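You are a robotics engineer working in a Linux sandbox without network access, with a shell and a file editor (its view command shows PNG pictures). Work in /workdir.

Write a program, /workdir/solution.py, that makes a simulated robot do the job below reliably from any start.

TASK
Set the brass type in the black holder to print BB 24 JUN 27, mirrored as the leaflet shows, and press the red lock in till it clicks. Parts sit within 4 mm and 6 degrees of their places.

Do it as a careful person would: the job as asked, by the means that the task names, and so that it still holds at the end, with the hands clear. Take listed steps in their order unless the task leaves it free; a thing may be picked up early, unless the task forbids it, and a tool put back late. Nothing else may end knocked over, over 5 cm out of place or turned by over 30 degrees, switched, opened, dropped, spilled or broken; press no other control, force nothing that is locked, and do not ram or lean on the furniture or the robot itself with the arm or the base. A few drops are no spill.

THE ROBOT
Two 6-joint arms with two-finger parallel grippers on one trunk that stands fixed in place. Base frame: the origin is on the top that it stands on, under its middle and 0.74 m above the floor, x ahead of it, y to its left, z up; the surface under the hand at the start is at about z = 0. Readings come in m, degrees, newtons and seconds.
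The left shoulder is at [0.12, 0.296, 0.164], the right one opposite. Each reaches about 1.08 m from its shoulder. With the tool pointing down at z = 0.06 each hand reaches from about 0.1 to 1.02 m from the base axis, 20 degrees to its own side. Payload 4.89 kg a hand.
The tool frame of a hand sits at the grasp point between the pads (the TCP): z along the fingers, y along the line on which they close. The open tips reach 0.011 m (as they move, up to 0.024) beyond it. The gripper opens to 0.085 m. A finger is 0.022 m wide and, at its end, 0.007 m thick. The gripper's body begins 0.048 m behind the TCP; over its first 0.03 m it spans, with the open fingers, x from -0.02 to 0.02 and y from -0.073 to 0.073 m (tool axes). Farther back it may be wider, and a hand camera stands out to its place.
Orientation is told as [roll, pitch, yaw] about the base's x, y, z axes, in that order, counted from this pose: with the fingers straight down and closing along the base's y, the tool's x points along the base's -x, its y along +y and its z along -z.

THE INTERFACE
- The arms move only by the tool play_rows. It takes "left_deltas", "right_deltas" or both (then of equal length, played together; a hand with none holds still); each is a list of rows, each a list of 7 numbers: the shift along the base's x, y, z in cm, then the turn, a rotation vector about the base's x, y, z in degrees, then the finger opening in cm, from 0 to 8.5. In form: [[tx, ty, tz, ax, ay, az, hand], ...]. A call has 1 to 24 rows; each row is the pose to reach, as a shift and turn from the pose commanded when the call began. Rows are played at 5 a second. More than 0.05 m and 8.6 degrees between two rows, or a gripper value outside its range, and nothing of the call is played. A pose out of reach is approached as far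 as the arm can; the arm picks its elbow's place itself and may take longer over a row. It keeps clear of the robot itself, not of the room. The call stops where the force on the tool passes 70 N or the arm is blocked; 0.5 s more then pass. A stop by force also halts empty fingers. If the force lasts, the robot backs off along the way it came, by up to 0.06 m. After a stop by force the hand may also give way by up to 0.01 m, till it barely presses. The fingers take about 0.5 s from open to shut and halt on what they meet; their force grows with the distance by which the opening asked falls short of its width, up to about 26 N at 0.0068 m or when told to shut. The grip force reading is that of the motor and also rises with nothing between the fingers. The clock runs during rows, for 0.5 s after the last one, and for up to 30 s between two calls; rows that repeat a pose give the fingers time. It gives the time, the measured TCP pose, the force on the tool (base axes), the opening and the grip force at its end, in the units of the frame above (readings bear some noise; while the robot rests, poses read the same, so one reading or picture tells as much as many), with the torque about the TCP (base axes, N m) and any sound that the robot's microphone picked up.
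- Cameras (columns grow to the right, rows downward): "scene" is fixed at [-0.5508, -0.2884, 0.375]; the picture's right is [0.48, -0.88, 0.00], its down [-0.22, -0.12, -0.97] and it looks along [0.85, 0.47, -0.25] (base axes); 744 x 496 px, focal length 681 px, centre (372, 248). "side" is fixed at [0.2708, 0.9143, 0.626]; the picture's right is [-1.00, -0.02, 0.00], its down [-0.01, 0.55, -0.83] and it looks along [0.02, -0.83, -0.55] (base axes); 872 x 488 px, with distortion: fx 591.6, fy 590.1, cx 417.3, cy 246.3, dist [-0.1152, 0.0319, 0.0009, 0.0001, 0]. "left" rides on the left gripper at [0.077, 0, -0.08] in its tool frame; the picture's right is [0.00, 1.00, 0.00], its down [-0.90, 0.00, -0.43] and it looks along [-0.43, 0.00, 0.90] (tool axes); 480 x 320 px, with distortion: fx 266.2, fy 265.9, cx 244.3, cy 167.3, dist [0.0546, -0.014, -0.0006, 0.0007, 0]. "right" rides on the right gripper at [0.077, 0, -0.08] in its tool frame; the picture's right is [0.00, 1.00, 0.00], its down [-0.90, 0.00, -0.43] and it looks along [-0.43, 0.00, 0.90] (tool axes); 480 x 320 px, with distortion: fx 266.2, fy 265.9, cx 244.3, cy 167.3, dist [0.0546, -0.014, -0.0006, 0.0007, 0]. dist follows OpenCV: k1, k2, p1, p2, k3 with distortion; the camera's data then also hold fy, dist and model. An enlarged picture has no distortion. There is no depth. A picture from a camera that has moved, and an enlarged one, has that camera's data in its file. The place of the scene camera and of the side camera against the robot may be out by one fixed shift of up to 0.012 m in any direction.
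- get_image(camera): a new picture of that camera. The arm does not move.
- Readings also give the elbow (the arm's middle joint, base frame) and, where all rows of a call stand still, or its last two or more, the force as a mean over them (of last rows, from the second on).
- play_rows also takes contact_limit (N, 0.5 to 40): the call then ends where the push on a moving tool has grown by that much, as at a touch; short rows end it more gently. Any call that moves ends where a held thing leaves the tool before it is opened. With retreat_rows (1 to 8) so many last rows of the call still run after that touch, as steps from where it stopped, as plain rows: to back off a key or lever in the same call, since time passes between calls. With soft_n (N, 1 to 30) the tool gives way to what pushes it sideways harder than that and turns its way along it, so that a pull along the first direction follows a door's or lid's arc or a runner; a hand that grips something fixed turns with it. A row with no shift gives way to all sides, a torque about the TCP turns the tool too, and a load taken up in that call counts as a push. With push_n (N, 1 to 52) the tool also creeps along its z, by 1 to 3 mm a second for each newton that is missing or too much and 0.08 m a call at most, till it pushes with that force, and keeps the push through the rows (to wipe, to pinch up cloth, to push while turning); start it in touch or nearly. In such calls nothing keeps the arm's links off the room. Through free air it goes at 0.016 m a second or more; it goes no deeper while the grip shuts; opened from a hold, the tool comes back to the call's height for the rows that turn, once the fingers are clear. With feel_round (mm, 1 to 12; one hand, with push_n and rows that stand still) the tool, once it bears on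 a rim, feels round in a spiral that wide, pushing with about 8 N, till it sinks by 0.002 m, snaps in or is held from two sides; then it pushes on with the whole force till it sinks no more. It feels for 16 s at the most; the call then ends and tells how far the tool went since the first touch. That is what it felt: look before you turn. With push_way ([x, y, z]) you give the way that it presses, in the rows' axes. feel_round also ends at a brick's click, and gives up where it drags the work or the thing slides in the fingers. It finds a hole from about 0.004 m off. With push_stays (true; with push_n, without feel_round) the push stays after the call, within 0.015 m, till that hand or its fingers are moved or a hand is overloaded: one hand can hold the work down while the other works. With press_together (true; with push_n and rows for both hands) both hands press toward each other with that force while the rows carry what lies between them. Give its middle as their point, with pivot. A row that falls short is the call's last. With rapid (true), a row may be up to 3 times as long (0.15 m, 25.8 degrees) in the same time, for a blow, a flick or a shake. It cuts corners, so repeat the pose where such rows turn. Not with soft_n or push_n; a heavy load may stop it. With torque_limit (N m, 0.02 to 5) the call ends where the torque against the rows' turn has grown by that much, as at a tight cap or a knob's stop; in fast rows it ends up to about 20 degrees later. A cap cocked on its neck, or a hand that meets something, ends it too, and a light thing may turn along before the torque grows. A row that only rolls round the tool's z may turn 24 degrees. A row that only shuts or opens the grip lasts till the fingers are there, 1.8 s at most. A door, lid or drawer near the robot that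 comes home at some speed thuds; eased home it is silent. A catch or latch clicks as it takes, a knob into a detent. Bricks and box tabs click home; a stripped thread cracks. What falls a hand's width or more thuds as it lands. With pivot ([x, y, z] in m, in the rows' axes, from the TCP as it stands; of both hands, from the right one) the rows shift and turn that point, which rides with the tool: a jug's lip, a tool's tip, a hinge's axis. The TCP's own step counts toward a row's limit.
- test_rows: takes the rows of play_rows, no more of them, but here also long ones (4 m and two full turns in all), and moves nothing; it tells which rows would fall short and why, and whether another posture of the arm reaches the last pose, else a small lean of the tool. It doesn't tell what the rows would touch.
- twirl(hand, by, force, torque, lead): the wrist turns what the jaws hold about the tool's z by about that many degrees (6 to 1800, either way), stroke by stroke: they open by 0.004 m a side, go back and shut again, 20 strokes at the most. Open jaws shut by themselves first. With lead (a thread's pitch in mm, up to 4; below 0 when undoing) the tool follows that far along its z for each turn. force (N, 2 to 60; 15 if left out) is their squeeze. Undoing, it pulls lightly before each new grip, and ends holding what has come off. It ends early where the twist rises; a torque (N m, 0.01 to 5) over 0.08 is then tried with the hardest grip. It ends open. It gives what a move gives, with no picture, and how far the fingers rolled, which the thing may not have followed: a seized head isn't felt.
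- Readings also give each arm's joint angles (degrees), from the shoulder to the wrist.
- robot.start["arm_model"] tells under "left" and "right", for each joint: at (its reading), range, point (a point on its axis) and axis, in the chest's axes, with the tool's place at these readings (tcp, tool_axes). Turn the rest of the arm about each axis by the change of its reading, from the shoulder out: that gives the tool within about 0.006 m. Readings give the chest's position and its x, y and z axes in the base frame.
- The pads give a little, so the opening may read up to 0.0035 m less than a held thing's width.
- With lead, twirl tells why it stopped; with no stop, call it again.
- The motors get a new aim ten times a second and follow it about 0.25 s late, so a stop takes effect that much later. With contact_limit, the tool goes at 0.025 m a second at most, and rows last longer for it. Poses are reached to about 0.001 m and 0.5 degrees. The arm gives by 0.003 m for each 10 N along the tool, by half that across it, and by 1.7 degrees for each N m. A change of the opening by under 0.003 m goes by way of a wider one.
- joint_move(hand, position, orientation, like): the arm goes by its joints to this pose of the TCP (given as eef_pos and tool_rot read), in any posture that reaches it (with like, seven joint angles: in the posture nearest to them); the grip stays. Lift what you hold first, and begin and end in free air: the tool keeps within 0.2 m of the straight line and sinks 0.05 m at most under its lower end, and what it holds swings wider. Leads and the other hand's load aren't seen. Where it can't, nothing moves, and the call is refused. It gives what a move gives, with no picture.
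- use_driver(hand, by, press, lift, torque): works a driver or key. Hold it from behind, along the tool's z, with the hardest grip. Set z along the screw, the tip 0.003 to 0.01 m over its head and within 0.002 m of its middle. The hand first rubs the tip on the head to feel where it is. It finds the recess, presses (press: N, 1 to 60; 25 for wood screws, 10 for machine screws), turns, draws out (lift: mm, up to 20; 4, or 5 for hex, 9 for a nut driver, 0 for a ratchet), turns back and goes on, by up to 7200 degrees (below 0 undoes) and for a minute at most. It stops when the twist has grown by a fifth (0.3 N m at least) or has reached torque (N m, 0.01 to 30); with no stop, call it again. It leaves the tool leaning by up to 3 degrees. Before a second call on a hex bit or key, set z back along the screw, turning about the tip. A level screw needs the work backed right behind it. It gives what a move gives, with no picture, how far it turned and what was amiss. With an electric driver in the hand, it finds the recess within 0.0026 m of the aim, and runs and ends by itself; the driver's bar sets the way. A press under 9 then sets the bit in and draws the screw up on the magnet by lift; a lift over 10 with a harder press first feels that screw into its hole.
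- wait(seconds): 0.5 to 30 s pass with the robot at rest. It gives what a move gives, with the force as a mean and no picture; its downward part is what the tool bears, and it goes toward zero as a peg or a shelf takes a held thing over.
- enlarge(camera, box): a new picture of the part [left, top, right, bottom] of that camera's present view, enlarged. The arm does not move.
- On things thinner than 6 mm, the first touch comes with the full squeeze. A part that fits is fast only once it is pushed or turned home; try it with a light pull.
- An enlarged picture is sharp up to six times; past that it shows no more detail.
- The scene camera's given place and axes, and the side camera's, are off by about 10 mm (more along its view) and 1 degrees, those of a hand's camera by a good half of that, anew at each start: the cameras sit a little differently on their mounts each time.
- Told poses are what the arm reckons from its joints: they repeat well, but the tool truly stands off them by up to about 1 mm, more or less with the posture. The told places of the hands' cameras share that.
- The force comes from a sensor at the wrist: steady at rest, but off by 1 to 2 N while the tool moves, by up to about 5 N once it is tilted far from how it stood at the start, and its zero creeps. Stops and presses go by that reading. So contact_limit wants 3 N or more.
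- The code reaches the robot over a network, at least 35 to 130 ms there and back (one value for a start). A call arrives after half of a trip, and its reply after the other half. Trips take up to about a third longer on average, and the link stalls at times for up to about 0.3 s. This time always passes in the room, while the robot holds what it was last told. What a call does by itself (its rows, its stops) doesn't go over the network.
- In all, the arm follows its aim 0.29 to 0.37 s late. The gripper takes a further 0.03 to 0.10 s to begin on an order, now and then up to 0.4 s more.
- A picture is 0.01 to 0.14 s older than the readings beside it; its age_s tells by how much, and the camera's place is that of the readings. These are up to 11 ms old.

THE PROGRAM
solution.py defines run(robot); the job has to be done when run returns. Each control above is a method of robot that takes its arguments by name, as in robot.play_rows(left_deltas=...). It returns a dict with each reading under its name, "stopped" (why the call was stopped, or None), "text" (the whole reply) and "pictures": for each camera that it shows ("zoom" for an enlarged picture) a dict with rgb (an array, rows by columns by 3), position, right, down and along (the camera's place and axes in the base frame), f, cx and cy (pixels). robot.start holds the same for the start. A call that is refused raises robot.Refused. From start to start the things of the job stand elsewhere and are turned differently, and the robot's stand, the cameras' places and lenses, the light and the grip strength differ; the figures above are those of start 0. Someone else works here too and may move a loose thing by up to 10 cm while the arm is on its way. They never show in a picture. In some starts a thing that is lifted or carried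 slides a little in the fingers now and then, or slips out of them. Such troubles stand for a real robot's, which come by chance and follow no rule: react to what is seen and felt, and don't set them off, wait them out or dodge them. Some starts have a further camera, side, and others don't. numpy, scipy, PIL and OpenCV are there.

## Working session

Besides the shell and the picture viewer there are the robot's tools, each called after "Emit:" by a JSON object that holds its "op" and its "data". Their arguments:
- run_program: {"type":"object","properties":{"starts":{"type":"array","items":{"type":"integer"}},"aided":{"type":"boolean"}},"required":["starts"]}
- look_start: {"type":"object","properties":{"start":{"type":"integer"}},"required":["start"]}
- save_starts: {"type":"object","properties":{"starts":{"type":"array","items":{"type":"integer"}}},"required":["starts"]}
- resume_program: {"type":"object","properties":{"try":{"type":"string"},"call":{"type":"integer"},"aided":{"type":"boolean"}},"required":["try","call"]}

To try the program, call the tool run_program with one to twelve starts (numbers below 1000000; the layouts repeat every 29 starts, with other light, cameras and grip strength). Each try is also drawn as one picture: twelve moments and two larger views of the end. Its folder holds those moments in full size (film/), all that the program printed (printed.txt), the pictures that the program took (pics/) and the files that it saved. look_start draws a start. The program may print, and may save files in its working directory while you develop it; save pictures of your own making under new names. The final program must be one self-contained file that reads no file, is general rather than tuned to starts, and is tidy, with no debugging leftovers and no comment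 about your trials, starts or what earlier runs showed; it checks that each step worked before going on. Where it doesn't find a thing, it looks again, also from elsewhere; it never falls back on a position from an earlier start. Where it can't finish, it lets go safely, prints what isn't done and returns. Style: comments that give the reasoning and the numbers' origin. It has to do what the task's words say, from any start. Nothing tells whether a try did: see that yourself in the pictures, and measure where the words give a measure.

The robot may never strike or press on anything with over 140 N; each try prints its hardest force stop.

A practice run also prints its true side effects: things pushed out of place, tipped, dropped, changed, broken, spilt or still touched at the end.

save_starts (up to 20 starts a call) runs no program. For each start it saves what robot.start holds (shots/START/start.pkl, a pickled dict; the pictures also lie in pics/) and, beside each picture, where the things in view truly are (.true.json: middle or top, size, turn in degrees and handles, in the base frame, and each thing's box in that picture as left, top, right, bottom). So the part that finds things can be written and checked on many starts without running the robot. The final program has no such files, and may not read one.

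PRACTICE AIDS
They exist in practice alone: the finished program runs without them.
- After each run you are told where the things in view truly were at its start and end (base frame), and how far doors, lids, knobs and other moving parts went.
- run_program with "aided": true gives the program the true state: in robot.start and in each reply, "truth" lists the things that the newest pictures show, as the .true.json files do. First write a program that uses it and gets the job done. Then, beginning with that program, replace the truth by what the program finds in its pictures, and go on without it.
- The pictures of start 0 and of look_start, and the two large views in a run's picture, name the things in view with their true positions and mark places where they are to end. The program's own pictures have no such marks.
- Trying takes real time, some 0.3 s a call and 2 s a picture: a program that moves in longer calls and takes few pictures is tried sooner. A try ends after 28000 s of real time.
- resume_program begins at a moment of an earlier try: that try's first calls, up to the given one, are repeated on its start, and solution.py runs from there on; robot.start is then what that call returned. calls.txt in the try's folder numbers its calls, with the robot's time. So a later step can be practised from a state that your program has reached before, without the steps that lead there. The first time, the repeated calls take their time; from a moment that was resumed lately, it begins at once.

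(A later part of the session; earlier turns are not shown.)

```bash
cd /workdir && sed -n 860,1330p solution.py
```

```text
    else:
        (pose, score), found = slide_onto_colour(view, kind, guess, reach), kind
    if score < 0.6 or found != kind:
        return None
    pose, agreement = fit_part(view, kind, pose, spread, view.blank(), bench)
    return pose if agreement > 0.5 else None


# ---------------------------------------------------------------------------------------
# An arm
# ---------------------------------------------------------------------------------------

ROW_SHIFT, ROW_TURN = 0.04, 8 * DEG     # a little under the most that one row may do
ROWS_A_CALL = 20                        # keeps the turn of a call under half a round
CARRY = 0.095                           # TCP height: a held part clears the set slugs by 1 cm
HIGH = 0.34                             # TCP height: the fingers clear the leaflet by 5 cm
WIDE = 0.085                            # fully open, the fingers hide least of the picture
PAD_GIVE = 3.5 * MM                     # the opening may read this much under a part's width
DOWN = np.diag([-1.0, 1.0, -1.0, 1.0])  # the tool's axes at roll, pitch and yaw zero
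WRIST, WRIST_OFFSET = 0.242, 0.134      # arm model: behind the TCP, beside the arm's plane


class Trouble(Exception):
    """A step did not work and may be tried again; the text says what was seen or felt."""


class Lost(Exception):
    """The job cannot go on."""


def tool_at(position, yaw=0.0, pitch=0.0, roll=0.0):
    turn = Rotation.from_euler("xyz", [roll, pitch, yaw]).as_rotvec()
    return pose_of(position, turn) @ DOWN


@lru_cache(None)
def hand_balls(opening):
    """The hand in tool axes: points on the fingers, then the camera, palm and wrist."""
    points = [np.linspace(left, right, 5) for finger in finger_sections(opening)
              for pair in pairwise(finger) for section in np.linspace(*pair, 3)
              for left, right in (section[[0, 2]], section[[1, 3]])]
    balls = [(0.082, 0, -0.088, 0.027), (0.05, 0, -0.1, 0.015), (0, 0, -WRIST, 0.062)]
    balls += [(0, 0, z, 0.044) for z in (-0.11, -0.14, -0.17, -0.2)]
    return np.vstack([np.pad(np.vstack(points), [(0, 0), (0, 1)]), balls])


class Arm:
    """One arm with its gripper and its camera."""

    def __init__(self, robot, name):
        self.robot, self.name, self.reading = robot, name, robot.start
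        self.side = 1 if name == "left" else -1
        self.foot = np.array(robot.start["arm_model"][name]["point"][0][:2])
        # Parked here, it leaves the other arm all the table.
        self.parking = tool_at((0.38, self.side * 0.56, HIGH + 0.02))
        self.camera = Camera(robot.start["pictures"][name], self.pose)
        # Rows count from the commanded pose. Joint friction leaves the measured pose some
        # 0.3 mm off it, so the commanded one is kept here.
        self.aim, self.grip = self.pose, WIDE
        self.load = None      # what the hand holds: a Part with its pose in tool axes
        self.holder = None    # the holder's pose; the two arms differ on it by a millimetre or two
        self.heard_click = False

    @property
    def pose(self):
        roll, pitch, yaw = np.array(self.reading[self.name + "_tool_rot"]) * DEG
        return tool_at(self.reading[self.name + "_eef_pos"], yaw, pitch, roll)

    @property
    def opening(self):
        return round(self.reading[self.name + "_opening"], 3)

    def heading(self, pose):
        """The yaw at which the last joint would stand in the middle of its range."""
        x, y = apply(pose, (0, 0, -WRIST))[:2] - self.foot
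        return np.arctan2(y, x) + self.side * np.arcsin(min(WRIST_OFFSET / np.hypot(x, y), 1))

    def coordinates(self, pose):
        """Position, yaw, pitch and roll, with the yaw counted as the last joint winds."""
        roll, pitch, yaw = Rotation.from_matrix((pose @ DOWN)[:3, :3]).as_euler("xyz")
        heading = self.heading(pose)
        return np.array([*pose[:3, 3], heading + wrap(yaw - heading), pitch, roll])

    def path(self, way, shift=ROW_SHIFT, turn=ROW_TURN):
        """Poses in even steps along a way, without its first one."""
        poses = []
        for a, b in pairwise(map(self.coordinates, way)):
            turned = np.hypot(b[3] - a[3], b[4] - a[4]) + abs(b[5] - a[5])
            count = int(np.ceil(max(np.linalg.norm((b - a)[:3]) / shift, turned / turn)))
            poses += [tool_at(c[:3], *c[3:]) for c in np.linspace(a, b, count + 1)[1:]]
        return poses or [way[-1]]

    def hull(self, pose, opening):
        """Balls, as rows of x, y, z and radius, that take in the hand and the wrist."""
        heading = self.heading(pose)
        across = np.array([-np.sin(heading), np.cos(heading), 0])
        back = np.cross(across, pose[:3, 2])
        knuckle = apply(pose, (0, 0, -WRIST)) + 0.1 * back / np.linalg.norm(back)
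        hand = hand_balls(opening)
        return np.vstack([np.column_stack([apply(pose, hand[:, :3]), hand[:, 3]]),
                          [*knuckle, 0.06], [*(knuckle + self.side * 0.127 * across), 0.06]])

    def rows(self, poses):
        rows, last = [], np.zeros(3)
        for pose in poses:
            # Past half a round, the turn has to be told the long way.
            short = turn_of(pose @ inverse(self.aim))
            long = short * (1 - 2 * np.pi / max(np.linalg.norm(short), 1e-9))
            last = min(short, long, key=lambda turn: np.linalg.norm(turn - last))
            rows.append([*(pose - self.aim)[:3, 3] * 100, *last / DEG, self.grip * 100])
        return {self.name + "_deltas": np.array(rows).tolist()}

    def reaches(self, way):
        """Whether the arm can follow this way from where it is without meeting the robot."""
        poses = self.path([self.aim, *way], shift=0.5, turn=50 * DEG)
        if any(abs(self.coordinates(pose)[3] - self.heading(pose)) > 168 * DEG for pose in way):
            return False   # the last joint ends at 175 degrees
        try:
            return "every row is in reach" in self.robot.test_rows(**self.rows(poses))["text"]
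        except self.robot.Refused:
            return False

    def play(self, poses, **options):
        """Pass through these poses, a row each. Says whether the last one was reached."""
        for first in range(0, len(poses), ROWS_A_CALL):
            batch = poses[first:first + ROWS_A_CALL]
            self.reading = self.robot.play_rows(**self.rows(batch), **options)
            self.heard_click |= bool(re.search(r"heard.*(snap|click)", self.reading["text"]))
            stopped = bool(self.reading["stopped"])
            way, self.aim = (batch[-1] - self.aim)[:3, 3], batch[-1].copy()
            if stopped and way.any():   # the commanded pose is then as far along as the tool got
                self.aim[:3, 3] += way * (way @ (self.pose - self.aim)[:3, 3]) / (way @ way)
            shift, turn = between(self.aim, self.pose)
            astray = shift > 2 * MM or turn > 1.5 * DEG
            # A tenth of each small miss is taken over, so that the kept pose cannot drift.
            miss = step_of(inverse(self.aim) @ self.pose)
            self.aim = self.pose if astray else nudged(self.aim, 0.1 * miss)
            if self.load and self.opening < 10 * MM:
                kind, self.load = self.load.kind, None
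                raise Trouble(f"{kind} slipped out of the fingers")
            if stopped or astray:
                return False
        return True

    def move(self, *way):
        """Follow a way through free air; more gently with a part in the hand."""
        shift = 0.025 if self.load else ROW_SHIFT
        if self.play(self.path([self.aim, *way], shift)):
            return
        # After a press, the first move ends off by as much as the arm had given way.
        if not self.reading["stopped"] and between(self.aim, way[-1])[0] < 0.02:
            self.play(self.path([self.aim, way[-1]], shift))
        # At the edge of its reach it stays a few millimetres short, which does no harm.
        if self.reading["stopped"] or between(self.aim, way[-1])[0] > 5 * MM:
            reason = self.reading["stopped"] or "out of reach"
            raise Trouble(f"the {self.name} arm stopped short ({reason})")

    def feel(self, goal, shift, force=4.0):
        """Move to the goal unless something is touched. Says whether the goal was reached."""
        return self.play(self.path([self.aim, goal], shift), contact_limit=force)

        if opening != self.grip:
            self.grip = opening
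            self.play([self.aim] * 4)   # the fingers may take 0.4 s to begin and 0.5 s to move

    def look(self, points=None):
        """A picture of all that the camera sees, or enlarged round these points."""
        camera, size = self.camera, self.camera.size
        middle, zoom = size / 2, 1.0
        if points is not None:
            seen = apply(inverse(nudged(self.pose @ camera.mount, camera.error)), points)
            pixels = seen[:, :2] / np.maximum(seen[:, 2:], 0.01) * camera.f + camera.centre
            low, high = np.clip([pixels.min(axis=0), pixels.max(axis=0)], 0, size)
            middle = (low + high) / 2
            zoom = np.clip(np.min(size / np.maximum(high - low, 1)), 1, 6)
        corner = np.clip(middle - size / zoom / 2, 0, size - size / zoom)
        box = np.r_[corner, np.minimum(corner + size / zoom, size)].tolist()
        picture = self.robot.enlarge(camera=self.name, box=box)["pictures"]["zoom"]
        if points is None:
            camera.learn_colour_cast(picture["rgb"])
        return View(picture, camera, self.opening)


# ---------------------------------------------------------------------------------------
# What is known of the table, and ways over it
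# ---------------------------------------------------------------------------------------

# The robot's camera mast with its foot and bracket. The robot's own checks leave the
# hand cameras out, so it is kept clear of here.
MAST = [(pose_of((0, 0, 0.043)), (0.092, 0.092, 0.086)),
        (pose_of((-0.026, 0, 0.095)), (0.19, 0.056, 0.022)),
        (pose_of((-0.06, 0, 0.45)), (0.16, 0.04, 0.7))]

# A map of the table before the robot: its middle, half sizes and cell size.
MAP = level(0.32, 0, 0, 0), (0.22, 0.36), 5 * MM


def above(tool, height=CARRY):
    return raised(tool, max(0, height - tool[2, 3]))


def same_place(a, b):
    """Whether two sightings are of one part: the middles of two are 16 mm apart or more."""
    return between(a, b)[0] < 12 * MM


def face_down(tool):
    """The most upright way to set a part down from this grip.

    The tool may lean by 55 degrees for it: some face of a box always lies within that.
    """
    return next(face for face in FACES if (face @ tool)[2, 2] < -np.cos(55 * DEG))


def rolls_needed(face):
    """The quarter turns that stand a part up from this face."""
    return round(1 - face[2, 2])


@dataclass
class Grip:
    tool: np.ndarray   # in the part's frame
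    width: float
    narrowest: float   # fingers that close further than this have not got the part
    regrips: int       # how often the part has to be put down before it can go into the pocket
    awkwardness: float

    @property
    def opening(self):
        return round(self.width + 9 * MM, 3)   # parts may stand as little as 16 mm apart


def grips(part):
    """All the ways to take a part as it lies.

    Leaning grips reach parts near the robot. A part that is taken with a lean of 45
    degrees and put down with the opposite lean has been rolled onto its next face.
    """
    face = resting_face(part.pose)
    size = np.abs(face[:3, :3]) @ SIZE[part.kind]
    for lean, quarter in product(np.array([0, 15, -15, 30, -30, 45, -45, 60, -60]) * DEG, range(4)):
        length, width = size[quarter % 2], size[1 - quarter % 2]
        rolls = abs(lean) > 40 * DEG
        # The tips go 12.5 mm deep, which keeps them above the rims of the pocket and of the
        # trays; a small lean dips their lower corner by 3 mm, so they go that much less.
        depth = (9.5 if lean and not rolls else 12.5) * MM
        # That corner also stays 3.5 mm off the ground, before and after a roll.
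        up = max(size[2] - depth, (3.5 + 11 * abs(np.sin(lean))) * MM) - size[2] / 2
        aside = max(length - depth, (3.5 + 11 * np.cos(lean)) * MM) - length / 2
        aside *= np.sign(lean) * rolls
        # The pocket needs a grip from straight above and across the 28 mm, in which the
        # 22 mm wide fingers stay 2 mm clear of the part that was set before.
        plain = face is FACES[0] and lean == 0 and quarter % 2 == 0
        along = max(0, 13 * MM - size[0] / 2) * plain
        tool = (inverse(face) @ level(along, 0, up, quarter * 90 * DEG)
                @ tool_at((aside, 0, 0), 0, lean) @ pose_of((0, 0, -tip_reach(width))))
        regrips = 0 if plain else 1 + rolls_needed(face_down(tool))
        yield Grip(tool, width, width - PAD_GIVE, regrips, abs(lean))


def pinches(part):
    """Last resorts for a part that lies askew in the pocket or close among others.

    The fingers come straight down and take it by whatever edges they meet; it may turn as
    they close. Deep grips that are square to it hold best.
    """
    top = apply(part.pose, corners(SIZE[part.kind]))[:, 2].max()
    step = 4 * MM
    heights = np.arange(RIM + 1.2 * MM - 4 * step, top - 3 * MM, step)   # one just clears the rim
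    for z, turn, along in product(heights, np.arange(0, 360, 30) * DEG, (0, -5 * MM, 5 * MM)):
        tips = level(*part.pose[:2, 3], z, resting_yaw(part.pose) + turn)
        width = np.abs(tips[:3, 1] @ part.pose[:3, :3]) @ SIZE[part.kind]
        tool = inverse(part.pose) @ tips @ tool_at((along, 0, tip_reach(0)))
        yield Grip(tool, width, SIZE["2"][0] - PAD_GIVE, regrips=4,
                   awkwardness=z / step + 2 * abs(np.sin(2 * turn)))


class Bench:
    """The things on the table, as last seen."""

    def __init__(self):
        self.holder = self.leaflet = None
        self.loose, self.placed = [], []   # placed: the row so far
        self.bare = np.zeros(grid(*MAP[1:]).shape[:2], np.uint8)

    @property
    def parts(self):
        return self.loose + self.placed

    @property
    def missing(self):
        """The kinds of which the row needs more than are known."""
        known = [part.kind for part in self.parts]
        return [kind for kind in SIZE if known.count(kind) < ROW.count(kind)]

    def note(self, part):
        """Take in a sighting. It replaces what stood there, or the oldest of its kind."""
        self.loose = [other for other in self.loose if not same_place(other.pose, part.pose)]
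        self.loose.append(part)
        alike = [other for other in self.parts if other.kind == part.kind]
        if len(alike) > max(1, ROW.count(part.kind)):
            self.loose.remove(alike[0])

    def in_holder(self, point):
        """A point's place along the holder, or None if it is not over the black block."""
        local = apply(inverse(self.holder), point)
        return local[0] if np.all(np.abs(local[:2]) < BLOCK) else None

    def floor(self, point):
        """The level under a point: the pocket's floor, else between table and tray floor."""
        return TRAY_FLOOR / 2 if self.in_holder(point) is None else FLOOR

    def hidden(self, view, parts):
        """The pixels that the fingers, the leaflet or these parts take up."""
        width, depth, height = LEAFLET
        section = [(0, 0), (height / np.tan(LEAFLET_SLOPE), height), (depth, 0)]
        leaflet = [(x, y, z) for x in (-width / 2, width / 2) for y, z in section]
        mask = paint(view.fingers(), view.project(apply(self.leaflet, leaflet)))
        for part in parts:
            mask |= view.silhouette(part.pose, SIZE[part.kind] + 3 * MM)
        return mask

    def explained(self, view, parts):
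        """The hidden pixels and those of the holder's red marks."""
        mask = self.hidden(view, parts)
        for mark in MARKS:
            ring = outline(mark + [[-2 * MM], [2 * MM]], MARK_TOP)
            paint(mask, view.project(apply(self.holder, ring)))
        return mask

    def distances(self, points, parts):
        """How far each point is from the leaflet, the mast, the holder and these parts."""
        # The leaflet and the mast are known to some 4 mm, the rest to a millimetre.
        x, y, z = np.moveaxis(apply(inverse(self.leaflet), points), -1, 0)
        front = z * np.cos(LEAFLET_SLOPE) - y * np.sin(LEAFLET_SLOPE)
        width, depth, height = LEAFLET
        leaflet = np.max([front, np.abs(x) - width / 2, y - depth, z - height], axis=0)
        gaps = [leaflet - 4 * MM] + [box_distance(points, *box) - 4 * MM for box in MAST]
        block = box_distance(points, self.holder, (*2 * BLOCK, 2 * RIM))
        pocket = box_distance(points, raised(self.holder, FLOOR + 0.1), (*2 * POCKET, 0.2))
        plate = self.holder @ pose_of((*PLATE.mean(axis=0), 0))
        gaps += [np.maximum(block, -pocket),
                 box_distance(points, plate, (*np.ptp(PLATE, axis=0), 2 * SCREWS[0, 2]))]
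        gaps += [box_distance(points, part.pose, SIZE[part.kind]) for part in parts]
        return np.min(gaps, axis=0)

    def in_sight(self, view, pose, points):
        """Which of these points on a part have nothing else in front of them."""
        others = [part for part in self.parts if not same_place(part.pose, pose)]
        ray = np.arange(3, 45, 2)[:, None] * MM * view.sight(pose[:3, 3])
        return self.distances(apply(pose, points)[:, None] + ray, others).min(axis=1) > 0

    def room(self, arm, way, opening, ignore=None, load=None):
        """The clearance of a hand along a way, with its load if that is given."""
        balls = []
        for pose in arm.path(way, shift=0.012):
            balls.append(arm.hull(pose, opening))
            if load is not None:
                held = apply(pose @ load.pose, corners(SIZE[load.kind]))
                balls.append(np.pad(held, [(0, 0), (0, 1)]))
        points, radii = np.vstack(balls)[:, :3], np.vstack(balls)[:, 3]
        others = [part for part in self.parts if part is not ignore]
        return np.min(np.minimum(self.distances(points, others), points[:, 2]) - radii)

    def route(self, arm, goal, then=()):
        """The lowest clear way to the goal, from which the arm can go on as told; or None.

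        It leads straight there, or turns the hand over the holder, where there is most room.
        """
        def room(way):
            return self.room(arm, way, arm.grip or arm.opening, load=arm.load)

        margin = min(2 * MM, room([above(arm.aim)]) - 0.2 * MM)   # a tight spot may be left
        if room([goal]) < margin:
            return None
        for height in (CARRY, 0.2, HIGH):
            up, down = above(arm.aim, height), above(goal, height)
            middle = [pose_of((*(self.holder - pose)[:2, 3], 0)) @ pose for pose in (up, down)]
            for way in ([up, down, goal], [up, *middle, down, goal], [up, middle[1], down, goal]):
                if room(way) > margin and arm.reaches([*way, *then]):
                    return way
        return None

    def free_spots(self, near):
        """Places on the bare table with room for a part and the fingers, the best first."""
        middle, half, step = MAP
        points = apply(middle, np.pad(grid(half, step), [(0, 0), (0, 0), (0, 1)]))[::4, ::4]
        bare = cv2.distanceTransform(np.pad(self.bare, 1), cv2.DIST_L2, 3)[1:-1, 1:-1] * step
        room = 0.034   # the longest slug needs 26 mm round its middle
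        spots = points[np.minimum(bare[::4, ::4], self.distances(points, self.parts)) > room]
        # Near the holder both arms reach straight down.
        return sorted(spots, key=lambda point: np.linalg.norm(point[:2] - self.holder[:2, 3])
                      + 0.3 * np.linalg.norm(point[:2] - near[:2, 3]))


# ---------------------------------------------------------------------------------------
# Getting about and looking
# ---------------------------------------------------------------------------------------

# Poses to search the table from, as x, y to the arm's own side, pitch in degrees. The first
# three take in that arm's half; the others see past the fingers, the leaflet and the mast.
OUTLOOKS = [(0.32, 0.16, 30), (0.38, 0.27, 0), (0.34, 0.02, 5),
            (0.40, 0.36, 32), (0.28, 0.02, 32), (0.52, 0.42, 0), (0.52, 0.22, 10), (0.42, 0.10, 20)]


class Explorer:
    """The two arms as carriers of cameras. One is at work while the other is parked."""

    def __init__(self, robot):
        self.arms = [Arm(robot, "right"), Arm(robot, "left")]
        self.bench = Bench()

    def try_to_go(self, goal):
        way = self.bench.route(self.arm, goal)
        if way is not None:
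            self.arm.move(*way)
        return way is not None

    def go(self, goal):
        if not self.try_to_go(goal):
            raise Trouble(f"there is no clear way for the {self.arm.name} hand")

    def use(self, arm):
        if arm is not self.arm:
            self.go(self.arm.parking)
            self.arm = arm
            if arm.holder is not None:
                self.bench.holder = arm.holder

    def arms_for(self, point):
        """Both arms, the one on the point's side first; near the middle, the one at work."""
        return sorted(self.arms, key=lambda arm: -arm.side * point[1] - 0.2 * (arm is self.arm))

    def prepare(self):
        """Calibrate each hand's camera and let it search its half of the table."""
        for arm in self.arms:
            arm.move(above(arm.aim, HIGH))
        self.arms[1].move(self.arms[1].parking)
        for arm in self.arms:
            self.use(arm)
            self.find_fixtures()
            for x, y, pitch in OUTLOOKS[:3]:
                if self.try_to_go(tool_at((x, y * arm.side, HIGH), 0, pitch * DEG)):
                    self.scan()

    def find_fixtures(self):
        """Find the holder and the leaflet, and calibrate this hand's camera on the holder."""
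        arm, bench = self.arm, self.bench
        for x, y, twist in [(0.30, 0, 0), (0.30, 0.1, 20), (0.24, -0.1, -20),
                            (0.38, -0.1, 40), (0.36, 0.2, -40)]:
            overviews = []
            for pitch in (-15, 12):
                outlook = tool_at((x, y * arm.side, HIGH + 0.02), 0, pitch * DEG)
                arm.move(above(arm.aim, HIGH), outlook)
                overviews.append(arm.look())
            holder = find_holder(overviews[-1])
            leaflet = find_leaflet(overviews) if bench.leaflet is None else bench.leaflet
            if holder is None or leaflet is None:
                continue
            bench.holder, bench.leaflet = holder, leaflet
            if self.calibrate_camera(twist * DEG):
                # With the camera's true place the same pictures tell the leaflet's better.
                better = find_leaflet(overviews)
                bench.leaflet = leaflet if better is None else better
                return
        raise Lost("the holder or the leaflet was not found")

    def facing_holder(self, yaw, distance, aside=0.0):
        """A pose with the holder 10 degrees above the picture's middle, clear of the fingers."""
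```

```bash
cd /workdir && sed -n 1330,1819p solution.py
```

```text
        """A pose with the holder 10 degrees above the picture's middle, clear of the fingers."""
        tool = tool_at((0, 0, 0), yaw)
        eye = tool @ self.arm.camera.mount @ pose_of(turn=(10 * DEG, 0, 0))
        return pose_of(self.bench.holder[:3, 3] - apply(eye, (aside, 0, distance))) @ tool

    def calibrate_camera(self, twist):
        """Turns tell a camera's shift, distances its tilt, and steps aside its roll."""
        arm, bench = self.arm, self.bench
        plate = apply(bench.holder, outline(PLATE + [[-0.02], [0.02]], PLATE_TOP))
        views, sightings = [], []
        for yaw, *stand in [(0, 0.34, -0.08), (0, 0.34, 0.08), (0, 0.22),
                            (80, 0.32), (80, 0.43), (-80, 0.43), (-80, 0.32)]:
            if self.try_to_go(self.facing_holder(yaw * DEG + twist, *stand)):
                view = arm.look(plate)
                sighting = find_holder(view, bench.holder)
                if sighting is not None:
                    views.append(view)
                    sightings.append(sighting)
        if len(views) < 4:
            return False
        error, holder, worst = calibrate(views, sightings)
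        if worst > 3 * MM:   # twice what the arm's and the views' scatter explain
            return False
        arm.camera.error, arm.holder, bench.holder = error, holder, holder
        return True

    def scan(self):
        """Note the bare table, and read each patch of brass or red that is not yet known.

        Gives the patches that stay unread, each as whether it is red and its place.
        """
        arm, bench, unread = self.arm, self.bench, []
        wide = arm.look()
        bench.bare |= wide.flatten(bare_table(wide) & (1 - bench.hidden(wide, [])), *MAP)
        for red in (False, True):
            mask = tint(wide, LOCK if red else SLUGS[0])

            def unknown():
                return mask & (1 - widened(wide, bench.explained(wide, bench.parts), 3 * MM))

            while patches := blobs(wide, unknown()):
                points, blob = patches[0]
                x, y, _ = points.mean(axis=0)
                # What lies farther off or is larger than this is none of the job's parts.
                if -0.1 < x < 0.75 and abs(y) < 0.6 and np.ptp(points, axis=0).max() < 0.2:
                    self.read(np.vstack(points[:, None] + corners([0.06, 0.06, 0])), red)
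                    rests = blobs(wide, unknown() & blob)
                    unread += [(red, rest.mean(axis=0)) for rest, _ in rests]
                mask &= 1 - blob
        return unread

    def read(self, points, red):
        """Note the upright parts in a picture enlarged round these points."""
        bench, view = self.bench, self.arm.look(points)
        if red:
            hidden = bench.explained(view, [part for part in bench.parts if part.kind != LOCK])
            found = find_lock(view, points.mean(axis=0), hidden, bench)
        else:
            found = find_slugs(view, bench.hidden(view, bench.placed), bench)
        for part in found:
            bench.note(part)

    def look_round(self, spot):
        """Pictures of a spot from directions at least 38 degrees apart."""
        around, views = spot + corners([0.09, 0.09, 0.05]), []
        # The spot lies between the open fingers, 7 cm beyond their tips. With the camera
        # leaning down it is seen at 45 degrees; near the robot only other leans are in reach.
        stances = [(azimuth, -15, 0) for azimuth in range(-150, 180, 60)]
        stances += product(range(-135, 180, 45), [35], [0, 90, -90, 180])
        for arm in self.arms_for(spot):
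            self.use(arm)
            arm.set_grip(WIDE)
            for azimuth, lean, spin in stances:
                tool = (level(*spot, arm.heading(pose_of(spot)) + azimuth * DEG)
                        @ tool_at((0, 0, 0), 0, lean * DEG) @ level(0, 0, 0, spin * DEG)
                        @ pose_of((0.02, 0, -0.08)))
                sight = (tool @ arm.camera.mount)[:3, 3] - spot
                sight /= np.linalg.norm(sight)
                new = all(view.sight(spot) @ sight < np.cos(38 * DEG) for view in views)
                if new and self.try_to_go(tool):
                    views.append(arm.look(around))
            if len(views) >= 3:
                break
        return views

    def examine(self, spot, red):
        """Look at an unread patch from all round, and note it if it is a missing part."""
        bench, views = self.bench, self.look_round(spot)
        if not red:
            for view in views:
                for part in find_slugs(view, bench.hidden(view, bench.parts), bench):
                    bench.note(part)
        hidden = [bench.explained(view, bench.parts) for view in views]
        fits = [find_fallen(views, hidden, kind, spot, bench)
                for kind in bench.missing if (kind == LOCK) == red]
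        if any(fits):
            bench.note(min(filter(None, fits), key=lambda result: result[0])[1])

    def check_lean(self, part):
        """In one view, a part that leans on the pocket's rim may pass for upright."""
        bench, spot = self.bench, part.pose[:3, 3]
        views = self.look_round(spot)
        others = [other for other in bench.parts if other is not part]
        found = find_fallen(views, [bench.explained(view, others) for view in views],
                            part.kind, spot, bench)
        if found:
            part.pose = found[1].pose

    def outlooks(self):
        """Take a camera to one place after another: first near where it is, then everywhere."""
        self.arm.set_grip(WIDE)
        here = self.arm.aim[:2, 3]
        for height in (0.22, HIGH):
            yield self.try_to_go(tool_at((*here, height), self.arm.coordinates(self.arm.aim)[3]))
        for places, arm in product((OUTLOOKS[:3], OUTLOOKS[3:]), self.arms_for(here)):
            self.use(arm)
            arm.set_grip(WIDE)
            for x, y, pitch in places:
                yield self.try_to_go(tool_at((x, y * arm.side, HIGH), 0, pitch * DEG))

    def search(self):
        """Find all the missing parts. What was moved or fell may also be in the way."""
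        bench, examined = self.bench, []
        for _ in filter(None, self.outlooks()):
            for red, spot in self.scan():
                wanted = any((kind == LOCK) == red for kind in bench.missing)
                # A second try is made, since the place may have been judged badly from afar.
                if wanted and sum(np.linalg.norm(spot - other) < 0.03 for other in examined) < 2:
                    examined.append(spot)
                    self.examine(spot, red)
            if not bench.missing:
                return
        raise Lost(f"{' and '.join(bench.missing)} could not be found")

    def see(self, kind, guess, spread=None, reach=8 * MM):
        """A part's pose, from a new picture of where it should be; or None."""
        view = self.arm.look(apply(guess, corners(SIZE[kind] + 2 * reach)))
        spread = lying(guess) if spread is None else spread
        return refind(view, kind, guess, spread, reach, self.bench)


# ---------------------------------------------------------------------------------------
# The job
# ---------------------------------------------------------------------------------------

# The pocket is 4.6 mm longer than the row. Gaps of 0.3 mm leave the lock 2.8 mm to go in.
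GAP = 0.3 * MM
PLACES = [sum(SIZE[kind][0] + GAP for kind in ROW[:index + 1]) - SIZE[ROW[index]][0] / 2 - POCKET[0]
          for index in range(len(ROW))]
PLACES[-1] = POCKET[0] - 0.8 * MM - SIZE[LOCK][0] / 2   # its catch holds it near the end wall

# How far a thing may be from where it is expected: three shifts and three turns.
# The holder seems to move only by the millimetre that the arm stands off its told pose.
FIXED = [MM, MM, 0.3 * MM, 0.06 * DEG, 0.06 * DEG, 0.17 * DEG]
# Between the pads a part can only slide, and turn about the line on which they close.
HELD = [5 * MM, MM, 5 * MM, 0.5 * DEG, 8 * DEG, 0.5 * DEG]
# One view tells height badly, so a set part is taken to be on the floor. If it stood
# on the rim, it would then seem over 5 mm out of place.
SEATED = [4 * MM, 4 * MM, 0.3 * MM, 0.3 * DEG, 0.3 * DEG, 5 * DEG]


class Typesetter(Explorer):
    def __init__(self, robot):
        super().__init__(robot)
        self.blocked = []      # tool poses at which a grip has failed
        self.missed = []       # poses at which a part was looked for in vain
        self.taken_at = None   # the tool pose at which the held part was taken
        self.locked = False

    # ----- Taking a part and putting it down -----

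    def options(self, arm, part):
        """The grips for which there is room, each with its tool pose; the best first."""
        for family in (grips, pinches):
            ranked = []
            for grip in family(part):
                tool = part.pose @ grip.tool
                room = min(self.bench.room(arm, [above(tool), tool], grip.opening, part),
                           self.bench.room(arm, [tool], grip.narrowest, part))
                turn = abs(arm.coordinates(tool)[3] - arm.heading(tool))
                failures = sum(all(np.less(between(tool, other), (0.01, 10 * DEG)))
                               for other in self.blocked)
                # Saving a regrip counts most, then room, an easy grip and a small turn.
                cost = (5 * grip.regrips + 6 * failures - 150 * min(room, 6 * MM)
                        + grip.awkwardness + 0.1 * turn)
                if room > MM and failures < 3:
                    ranked.append((cost, grip, tool))
            yield from (option[1:] for option in sorted(ranked, key=lambda option: option[0]))

    def approach(self, part):
        """Bring a hand above the part, opened for the best grip in reach. Gives that, or None."""
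        for arm in self.arms_for(part.pose[:3, 3]):
            self.use(arm)
            for grip, tool in self.options(arm, part):
                before, arm.grip = arm.grip, grip.opening   # the fingers go there on the way
                way = self.bench.route(arm, above(tool), then=[tool])
                if way is not None:
                    arm.move(*way)
                    return grip
                arm.grip = before
        return None

    def confirm(self, part):
        """Look at a loose part again, and forget it if it is gone. Someone may move it."""
        pose = self.see(part.kind, part.pose)
        if pose is not None:
            part.pose = pose
        elif not any(between(part.pose, other)[0] < 4 * MM for other in self.missed):
            # If the search finds it at this very place, the view was at fault.
            self.missed.append(part.pose)
            self.bench.loose.remove(part)
            raise Trouble(f"{part.kind} is no longer where it was seen")

    def pick(self, part, grip):
        """From above the part, take it and lift it."""
        arm = self.arm
        self.confirm(part)
        arm.move(above(part.pose @ grip.tool))
        arm.feel(part.pose @ grip.tool, 4 * MM)
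        self.confirm(part)
        tool = part.pose @ grip.tool
        shift, turn = between(tool, arm.pose)
        self.bench.loose.remove(part)   # if the grip fails, the part has to be found anew
        if shift > 5 * MM or turn > 8 * DEG:
            self.blocked.append(tool)
            raise Trouble(f"the fingers did not come down beside {part.kind}")
        if shift > MM:
            arm.feel(tool, MM)
        arm.set_grip(0.0)
        if not grip.narrowest < arm.opening < grip.width + PAD_GIVE:
            self.blocked.append(tool)
            raise Trouble(f"the fingers closed on {arm.opening / MM:.0f} mm, not on {part.kind}")
        # The pads square the part and centre it between them.
        offset = (inverse(arm.pose) @ tool)[:3, 3] * [1, 0, 1]
        arm.load, self.taken_at = Part(part.kind, pose_of(offset) @ inverse(grip.tool)), arm.aim
        arm.move(above(arm.aim))

    def release(self):
        """Open just clear of the part and rise."""
        arm = self.arm
        arm.load = None
        arm.set_grip(arm.opening + 8 * MM)
        arm.move(raised(arm.aim, 0.02), above(arm.aim))

    def put_down(self, tool):
        """From above this tool pose, lower the held part till it stands, and let go."""
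        if self.arm.feel(raised(tool, 8 * MM), 4 * MM):
            self.arm.feel(raised(tool, -5 * MM), MM)
        self.release()

    def set_aside(self):
        """Put the held part on the bare table, as upright as can be and fit for its next grip."""
        arm, bench, load = self.arm, self.bench, self.arm.load
        face = face_down(inverse(load.pose))
        height = np.abs(face[2, :3]) @ SIZE[load.kind] / 2
        for spot in bench.free_spots(arm.aim)[:80]:
            poses = [level(*spot[:2], height, yaw) @ face for yaw in np.arange(0, 360, 30) * DEG]
            poses.sort(key=lambda pose: abs(arm.coordinates(pose @ inverse(load.pose))[3]
                                            - arm.coordinates(arm.aim)[3]))
            for pose in poses:
                tool = pose @ inverse(load.pose)
                if bench.room(arm, [above(tool), tool], arm.opening + 8 * MM) < 2 * MM:
                    continue
                grip, again = next(self.options(arm, Part(load.kind, pose)), (None, None))
                if grip is None or grip.regrips > rolls_needed(face):
                    continue
                way = bench.route(arm, above(tool), then=[tool, above(tool), above(again), again])
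                if way is not None:
                    arm.move(*way)
                    self.put_down(tool)
                    bench.note(Part(load.kind, pose))
                    return
        self.put_down_as_held()

    def put_down_as_held(self):
        """For a part that is held by its edges. It tips onto a face, and has to be found anew."""
        arm = self.arm
        held = apply(arm.aim @ arm.load.pose, corners(SIZE[arm.load.kind]))
        for spot in self.bench.free_spots(arm.aim):
            tool = pose_of(spot - [*held.mean(axis=0)[:2], held[:, 2].min()]) @ arm.aim
            way = self.bench.route(arm, above(tool), then=[tool])
            if way is not None:
                arm.move(*way)
                return self.put_down(tool)
        raise Lost(f"there is no free place to put {arm.load.kind} down")

    # ----- Setting a part -----

    def seat(self, index, holder):
        return holder @ pose_of((PLACES[index], 0, FLOOR + SIZE[ROW[index]][2] / 2))

    def check_place(self):
        """Look at the row's next place, and count its part as set if it sits there."""
        bench, index = self.bench, len(self.bench.placed)
        kind, seat = ROW[index], self.seat(index, bench.holder)
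        pose = self.see(kind, seat, SEATED)
        if pose is None:
            return False
        bench.note(Part(kind, pose))
        shift, turn = between(seat, pose)
        # Well within the 4 mm and 6 degrees allowed. Across, the pocket leaves 0.75 mm of
        # play, so a part that seems to stand further aside leans on the rim.
        across = abs((inverse(seat) @ pose)[1, 3])
        if shift > 3.2 * MM or turn > 4.5 * DEG or across > 1.6 * MM:
            return False
        bench.placed.append(bench.loose.pop())
        return True

    def check_row(self):
        """Look over the row. From the first part that is out of place on, it counts as loose."""
        bench = self.bench
        self.arm.set_grip(WIDE)
        self.go(self.facing_holder(yaw_of(bench.holder) + np.pi / 2, 0.22))
        bench.loose, bench.placed = bench.parts, []
        for _ in ROW if self.locked else ROW[:-1]:
            if not self.check_place():
                break

    def measure(self):
        """Look at the held part and at the holder from one pose; gives the holder's pose.

        The arm's and the camera's own errors are then the same in both, and drop out.
        """
        arm, bench, load = self.arm, self.bench, self.arm.load
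        held = Part(load.kind, self.see(load.kind, arm.pose @ load.pose, HELD, 10 * MM))
        if held.pose is None:
            raise Trouble(f"{load.kind} is not seen in the fingers as it was taken")
        load.pose = inverse(arm.pose) @ held.pose
        view = arm.look(apply(bench.holder, outline(PLATE, PLATE_TOP)))
        holder, agreement = fit(view, bench.holder, holder_edges, FIXED,
                                [2 * MM, 1.2 * MM, 0.8 * MM],
                                bench.hidden(view, bench.parts + [held]))
        return holder if agreement > 0.5 else bench.holder

    def lower(self, seat, lead):
        """Lower the held part into the pocket. Says whether it reached the floor.

        The pocket is only 1.5 mm wider than a part. One that touches the rim is lifted
        and tried a little to each side, so that nothing is dragged.
        """
        arm, load = self.arm, self.arm.load
        # A slug goes in clear of the one before. The lock has to ride in on its wedge.
        lead, force = (0, 8) if load.kind == LOCK else (lead, 4)
        for across in np.array([0, -0.7, 0.7, -1.4, 1.4]) * MM:
            entry = seat @ pose_of((lead, across, 0)) @ inverse(load.pose)
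            if across == 0:
                arm.move(above(entry))
            if not arm.feel(raised(entry, RIM - FLOOR + 3 * MM), 4 * MM):
                return False
            arm.feel(raised(entry, -2 * MM), 1.2 * MM, force)
            if (arm.pose - entry)[2, 3] < 5 * MM:   # on the rim it would be 10 mm
                return True
        return False

    def insert(self):
        """Set the held part into the next place of the row."""
        arm, bench, load, index = self.arm, self.bench, self.arm.load, len(self.bench.placed)
        arm.heard_click = False
        for lead in (2 * MM, 5 * MM):
            self.go(above(self.seat(index, bench.holder) @ inverse(load.pose)))
            seat = self.seat(index, self.measure())
            home = seat @ inverse(load.pose)
            if bench.room(arm, [above(home), home], arm.opening, *bench.placed[-1:]) < 0:
                raise Trouble(f"{load.kind} has slid too far in the fingers")
            if self.lower(seat, lead):
                break
        else:
            raise Trouble(f"{load.kind} does not go into the pocket")
        if load.kind != LOCK:   # slide it along the floor, up to the one before
            arm.feel(raised(home, (arm.aim - home)[2, 3]), 0.8 * MM, force=6)
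        self.release()
        if load.kind == LOCK:
            self.press_lock(seat)
        elif not self.check_place():
            raise Trouble(f"{load.kind} does not sit in its place")

    def press_lock(self, seat):
        """Press on the lock with the shut fingertips, harder step by step, till it clicks."""
        arm = self.arm
        top = apply(seat, (0, 0, SIZE[LOCK][2] / 2 + tip_reach(0)))
        tool = tool_at(top, arm.coordinates(arm.aim)[3])
        if not arm.heard_click:
            arm.set_grip(0.0)
            arm.move(above(tool))
            arm.feel(raised(tool, 5 * MM), 3 * MM)
        for force in (12, 22, 32, 40):
            if not arm.heard_click:   # the arm gives by 0.3 mm a newton
                arm.feel(raised(tool, -3 * MM - 0.4 * MM * force), MM, force)
        self.locked = arm.heard_click
        arm.move(above(tool))
        if not self.locked:
            raise Trouble("the lock did not click")

    # ----- The whole -----

    def come_clear(self):
        """After trouble: rise with an empty hand; what it still holds is put on the table."""
        arm = self.arm
        if not arm.load and arm.grip == 0:
            arm.set_grip(arm.opening + 8 * MM)
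        arm.move(above(arm.aim))
        if arm.load:
            self.set_aside()

    def strays(self):
        """The loose parts in the holder, from its plain end to its marks."""
        along = {part: self.bench.in_holder(part.pose[:3, 3]) for part in self.bench.loose}
        return sorted((part for part in along if along[part] is not None), key=along.get)

    def next_part(self):
        """The part to take next. The holder is cleared first, from its open end."""
        strays = self.strays()
        if not strays:
            kind = ROW[len(self.bench.placed)]
            return min((part for part in self.bench.loose if part.kind == kind),
                       key=lambda part: between(part.pose, self.arm.aim)[0])
        if strays[-1].pose[2, 2] > np.cos(3 * DEG):
            self.check_lean(strays[-1])
        return strays[-1]

    def advance(self):
        """Move one part: out of the way, into a better pose, or into its place."""
        bench, wanted = self.bench, self.next_part()
        # Where the wanted part is hemmed in, its neighbours go first. The spare slugs stay.
        near = {part: between(part.pose, wanted.pose)[0] for part in bench.loose}
        for part in sorted(near, key=near.get):
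            if near[part] < 0.07 and part.kind in ROW and (grip := self.approach(part)):
                self.pick(part, grip)
                if grip.regrips or part.kind != ROW[len(bench.placed)] or self.strays():
                    return self.set_aside()
                return self.insert()
        raise Lost(f"{wanted.kind} is out of reach")

    def set_row(self):
        """Take one step after another, each chosen from what is known by then."""
        bench, troubled, in_doubt = self.bench, False, False
        for _ in range(80):   # the row takes nine steps, and a fallen part up to seven more
            try:
                if troubled:
                    self.come_clear()
                    troubled = False
                if self.locked:
                    return self.check_row()
                if bench.missing:
                    in_doubt = bool(bench.placed)   # what fell may have struck the row
                    self.search()
                    in_doubt |= bool(self.strays())
                elif in_doubt:
                    self.check_row()
                    in_doubt = False
                else:
                    self.advance()
                    in_doubt = len(bench.placed) == len(ROW) - 1   # the lock will fix it for good
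            except Trouble as trouble:
                print(f"Trying again: {trouble}.")
                troubled = True
        raise Lost("too many steps have failed")

    def withdraw(self):
        """Put back what is still held, and take the hand away."""
        arm = self.arm
        if arm.load:
            self.go(above(self.taken_at))
            self.put_down(self.taken_at)
        self.come_clear()
        if arm.holder is not None:
            self.go(arm.parking)

    def report(self):
        unset = ROW[len(self.bench.placed):]
        if not unset:
            print("The holder prints BB 24 JUN 27 and the lock has clicked.")
        elif self.locked:
            print(f"Not done: the lock has clicked, but {unset[0]} is not seen in its place.")
        else:
            print(f"Not done: still to be set are {', '.join(unset)}.")


def run(robot):
    typesetter = Typesetter(robot)
    try:
        typesetter.prepare()
        typesetter.set_row()
    except Exception as reason:   # whatever went wrong, the hand still has to let go and leave
        print(f"Giving up: {reason}.")
    try:
        typesetter.withdraw()
    except (Lost, Trouble, robot.Refused) as reason:
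        print(f"The hand could not withdraw: {reason}.")
    typesetter.report()
```

```bash
cd /workdir && cat dev/tr.sh; dev/tr.sh 037 | cut -c1-170 | head -120
```

```text
#!/bin/sh
# troubles of a run, in short
for d in /workdir/runs/$1_start*; do echo "$(basename $d): $(grep -h 'Trying\|Giving\|could not\|Not done\|Error' $d/dev.txt | sed 's/Trying again: //; s/ out of the fingers//; s/is no longer where it was seen/gone/' | tr '\n' ' ' | cut -c1-${2:-600})"; done
037_start59: [95] 7 gone. 
037_start62: [117] dropped 2. [156] dropped JUN. [197] dropped JUN. [237] dropped 4. [313] dropped BB. 
037_start65: [97] dropped 7. [145] dropped 7. [298] 2 slipped. [391] dropped 4. [441] dropped 2. [502] dropped 2. 
037_start67: [88] 7 gone. [125] dropped 2. [169] dropped JUN. [212] dropped 4. [249] dropped 4. [462] dropped 2. [558] dropped BB. 
037_start68: [99] dropped 7. [116] dropped 7. [275] dropped BB. [527] lock gone. [632] dropped BB. [971] the fingers did not come down beside BB. [1269] BB slipped. [1339
037_start69: [97] dropped 7. [181] dropped 7. [216] dropped 2. [236] dropped 2. [279] dropped JUN. [300] dropped JUN. [351] 4 does not sit in its place. [395] 4 does not 
037_start70: [99] dropped 7. [218] dropped 7. [378] dropped 2. [398] dropped 2. [477] dropped JUN. [525] dropped JUN. 
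037_start72: [97] dropped 7. [113] dropped 7. [204] dropped JUN. [244] dropped 4. [286] dropped 2. [331] dropped BB. 
037_start78: [190] dropped JUN. [232] dropped 4. [357] dropped BB. 
037_start84: [269] dropped BB. [293] dropped BB. [346] dropped lock. [370] dropped lock. 
```

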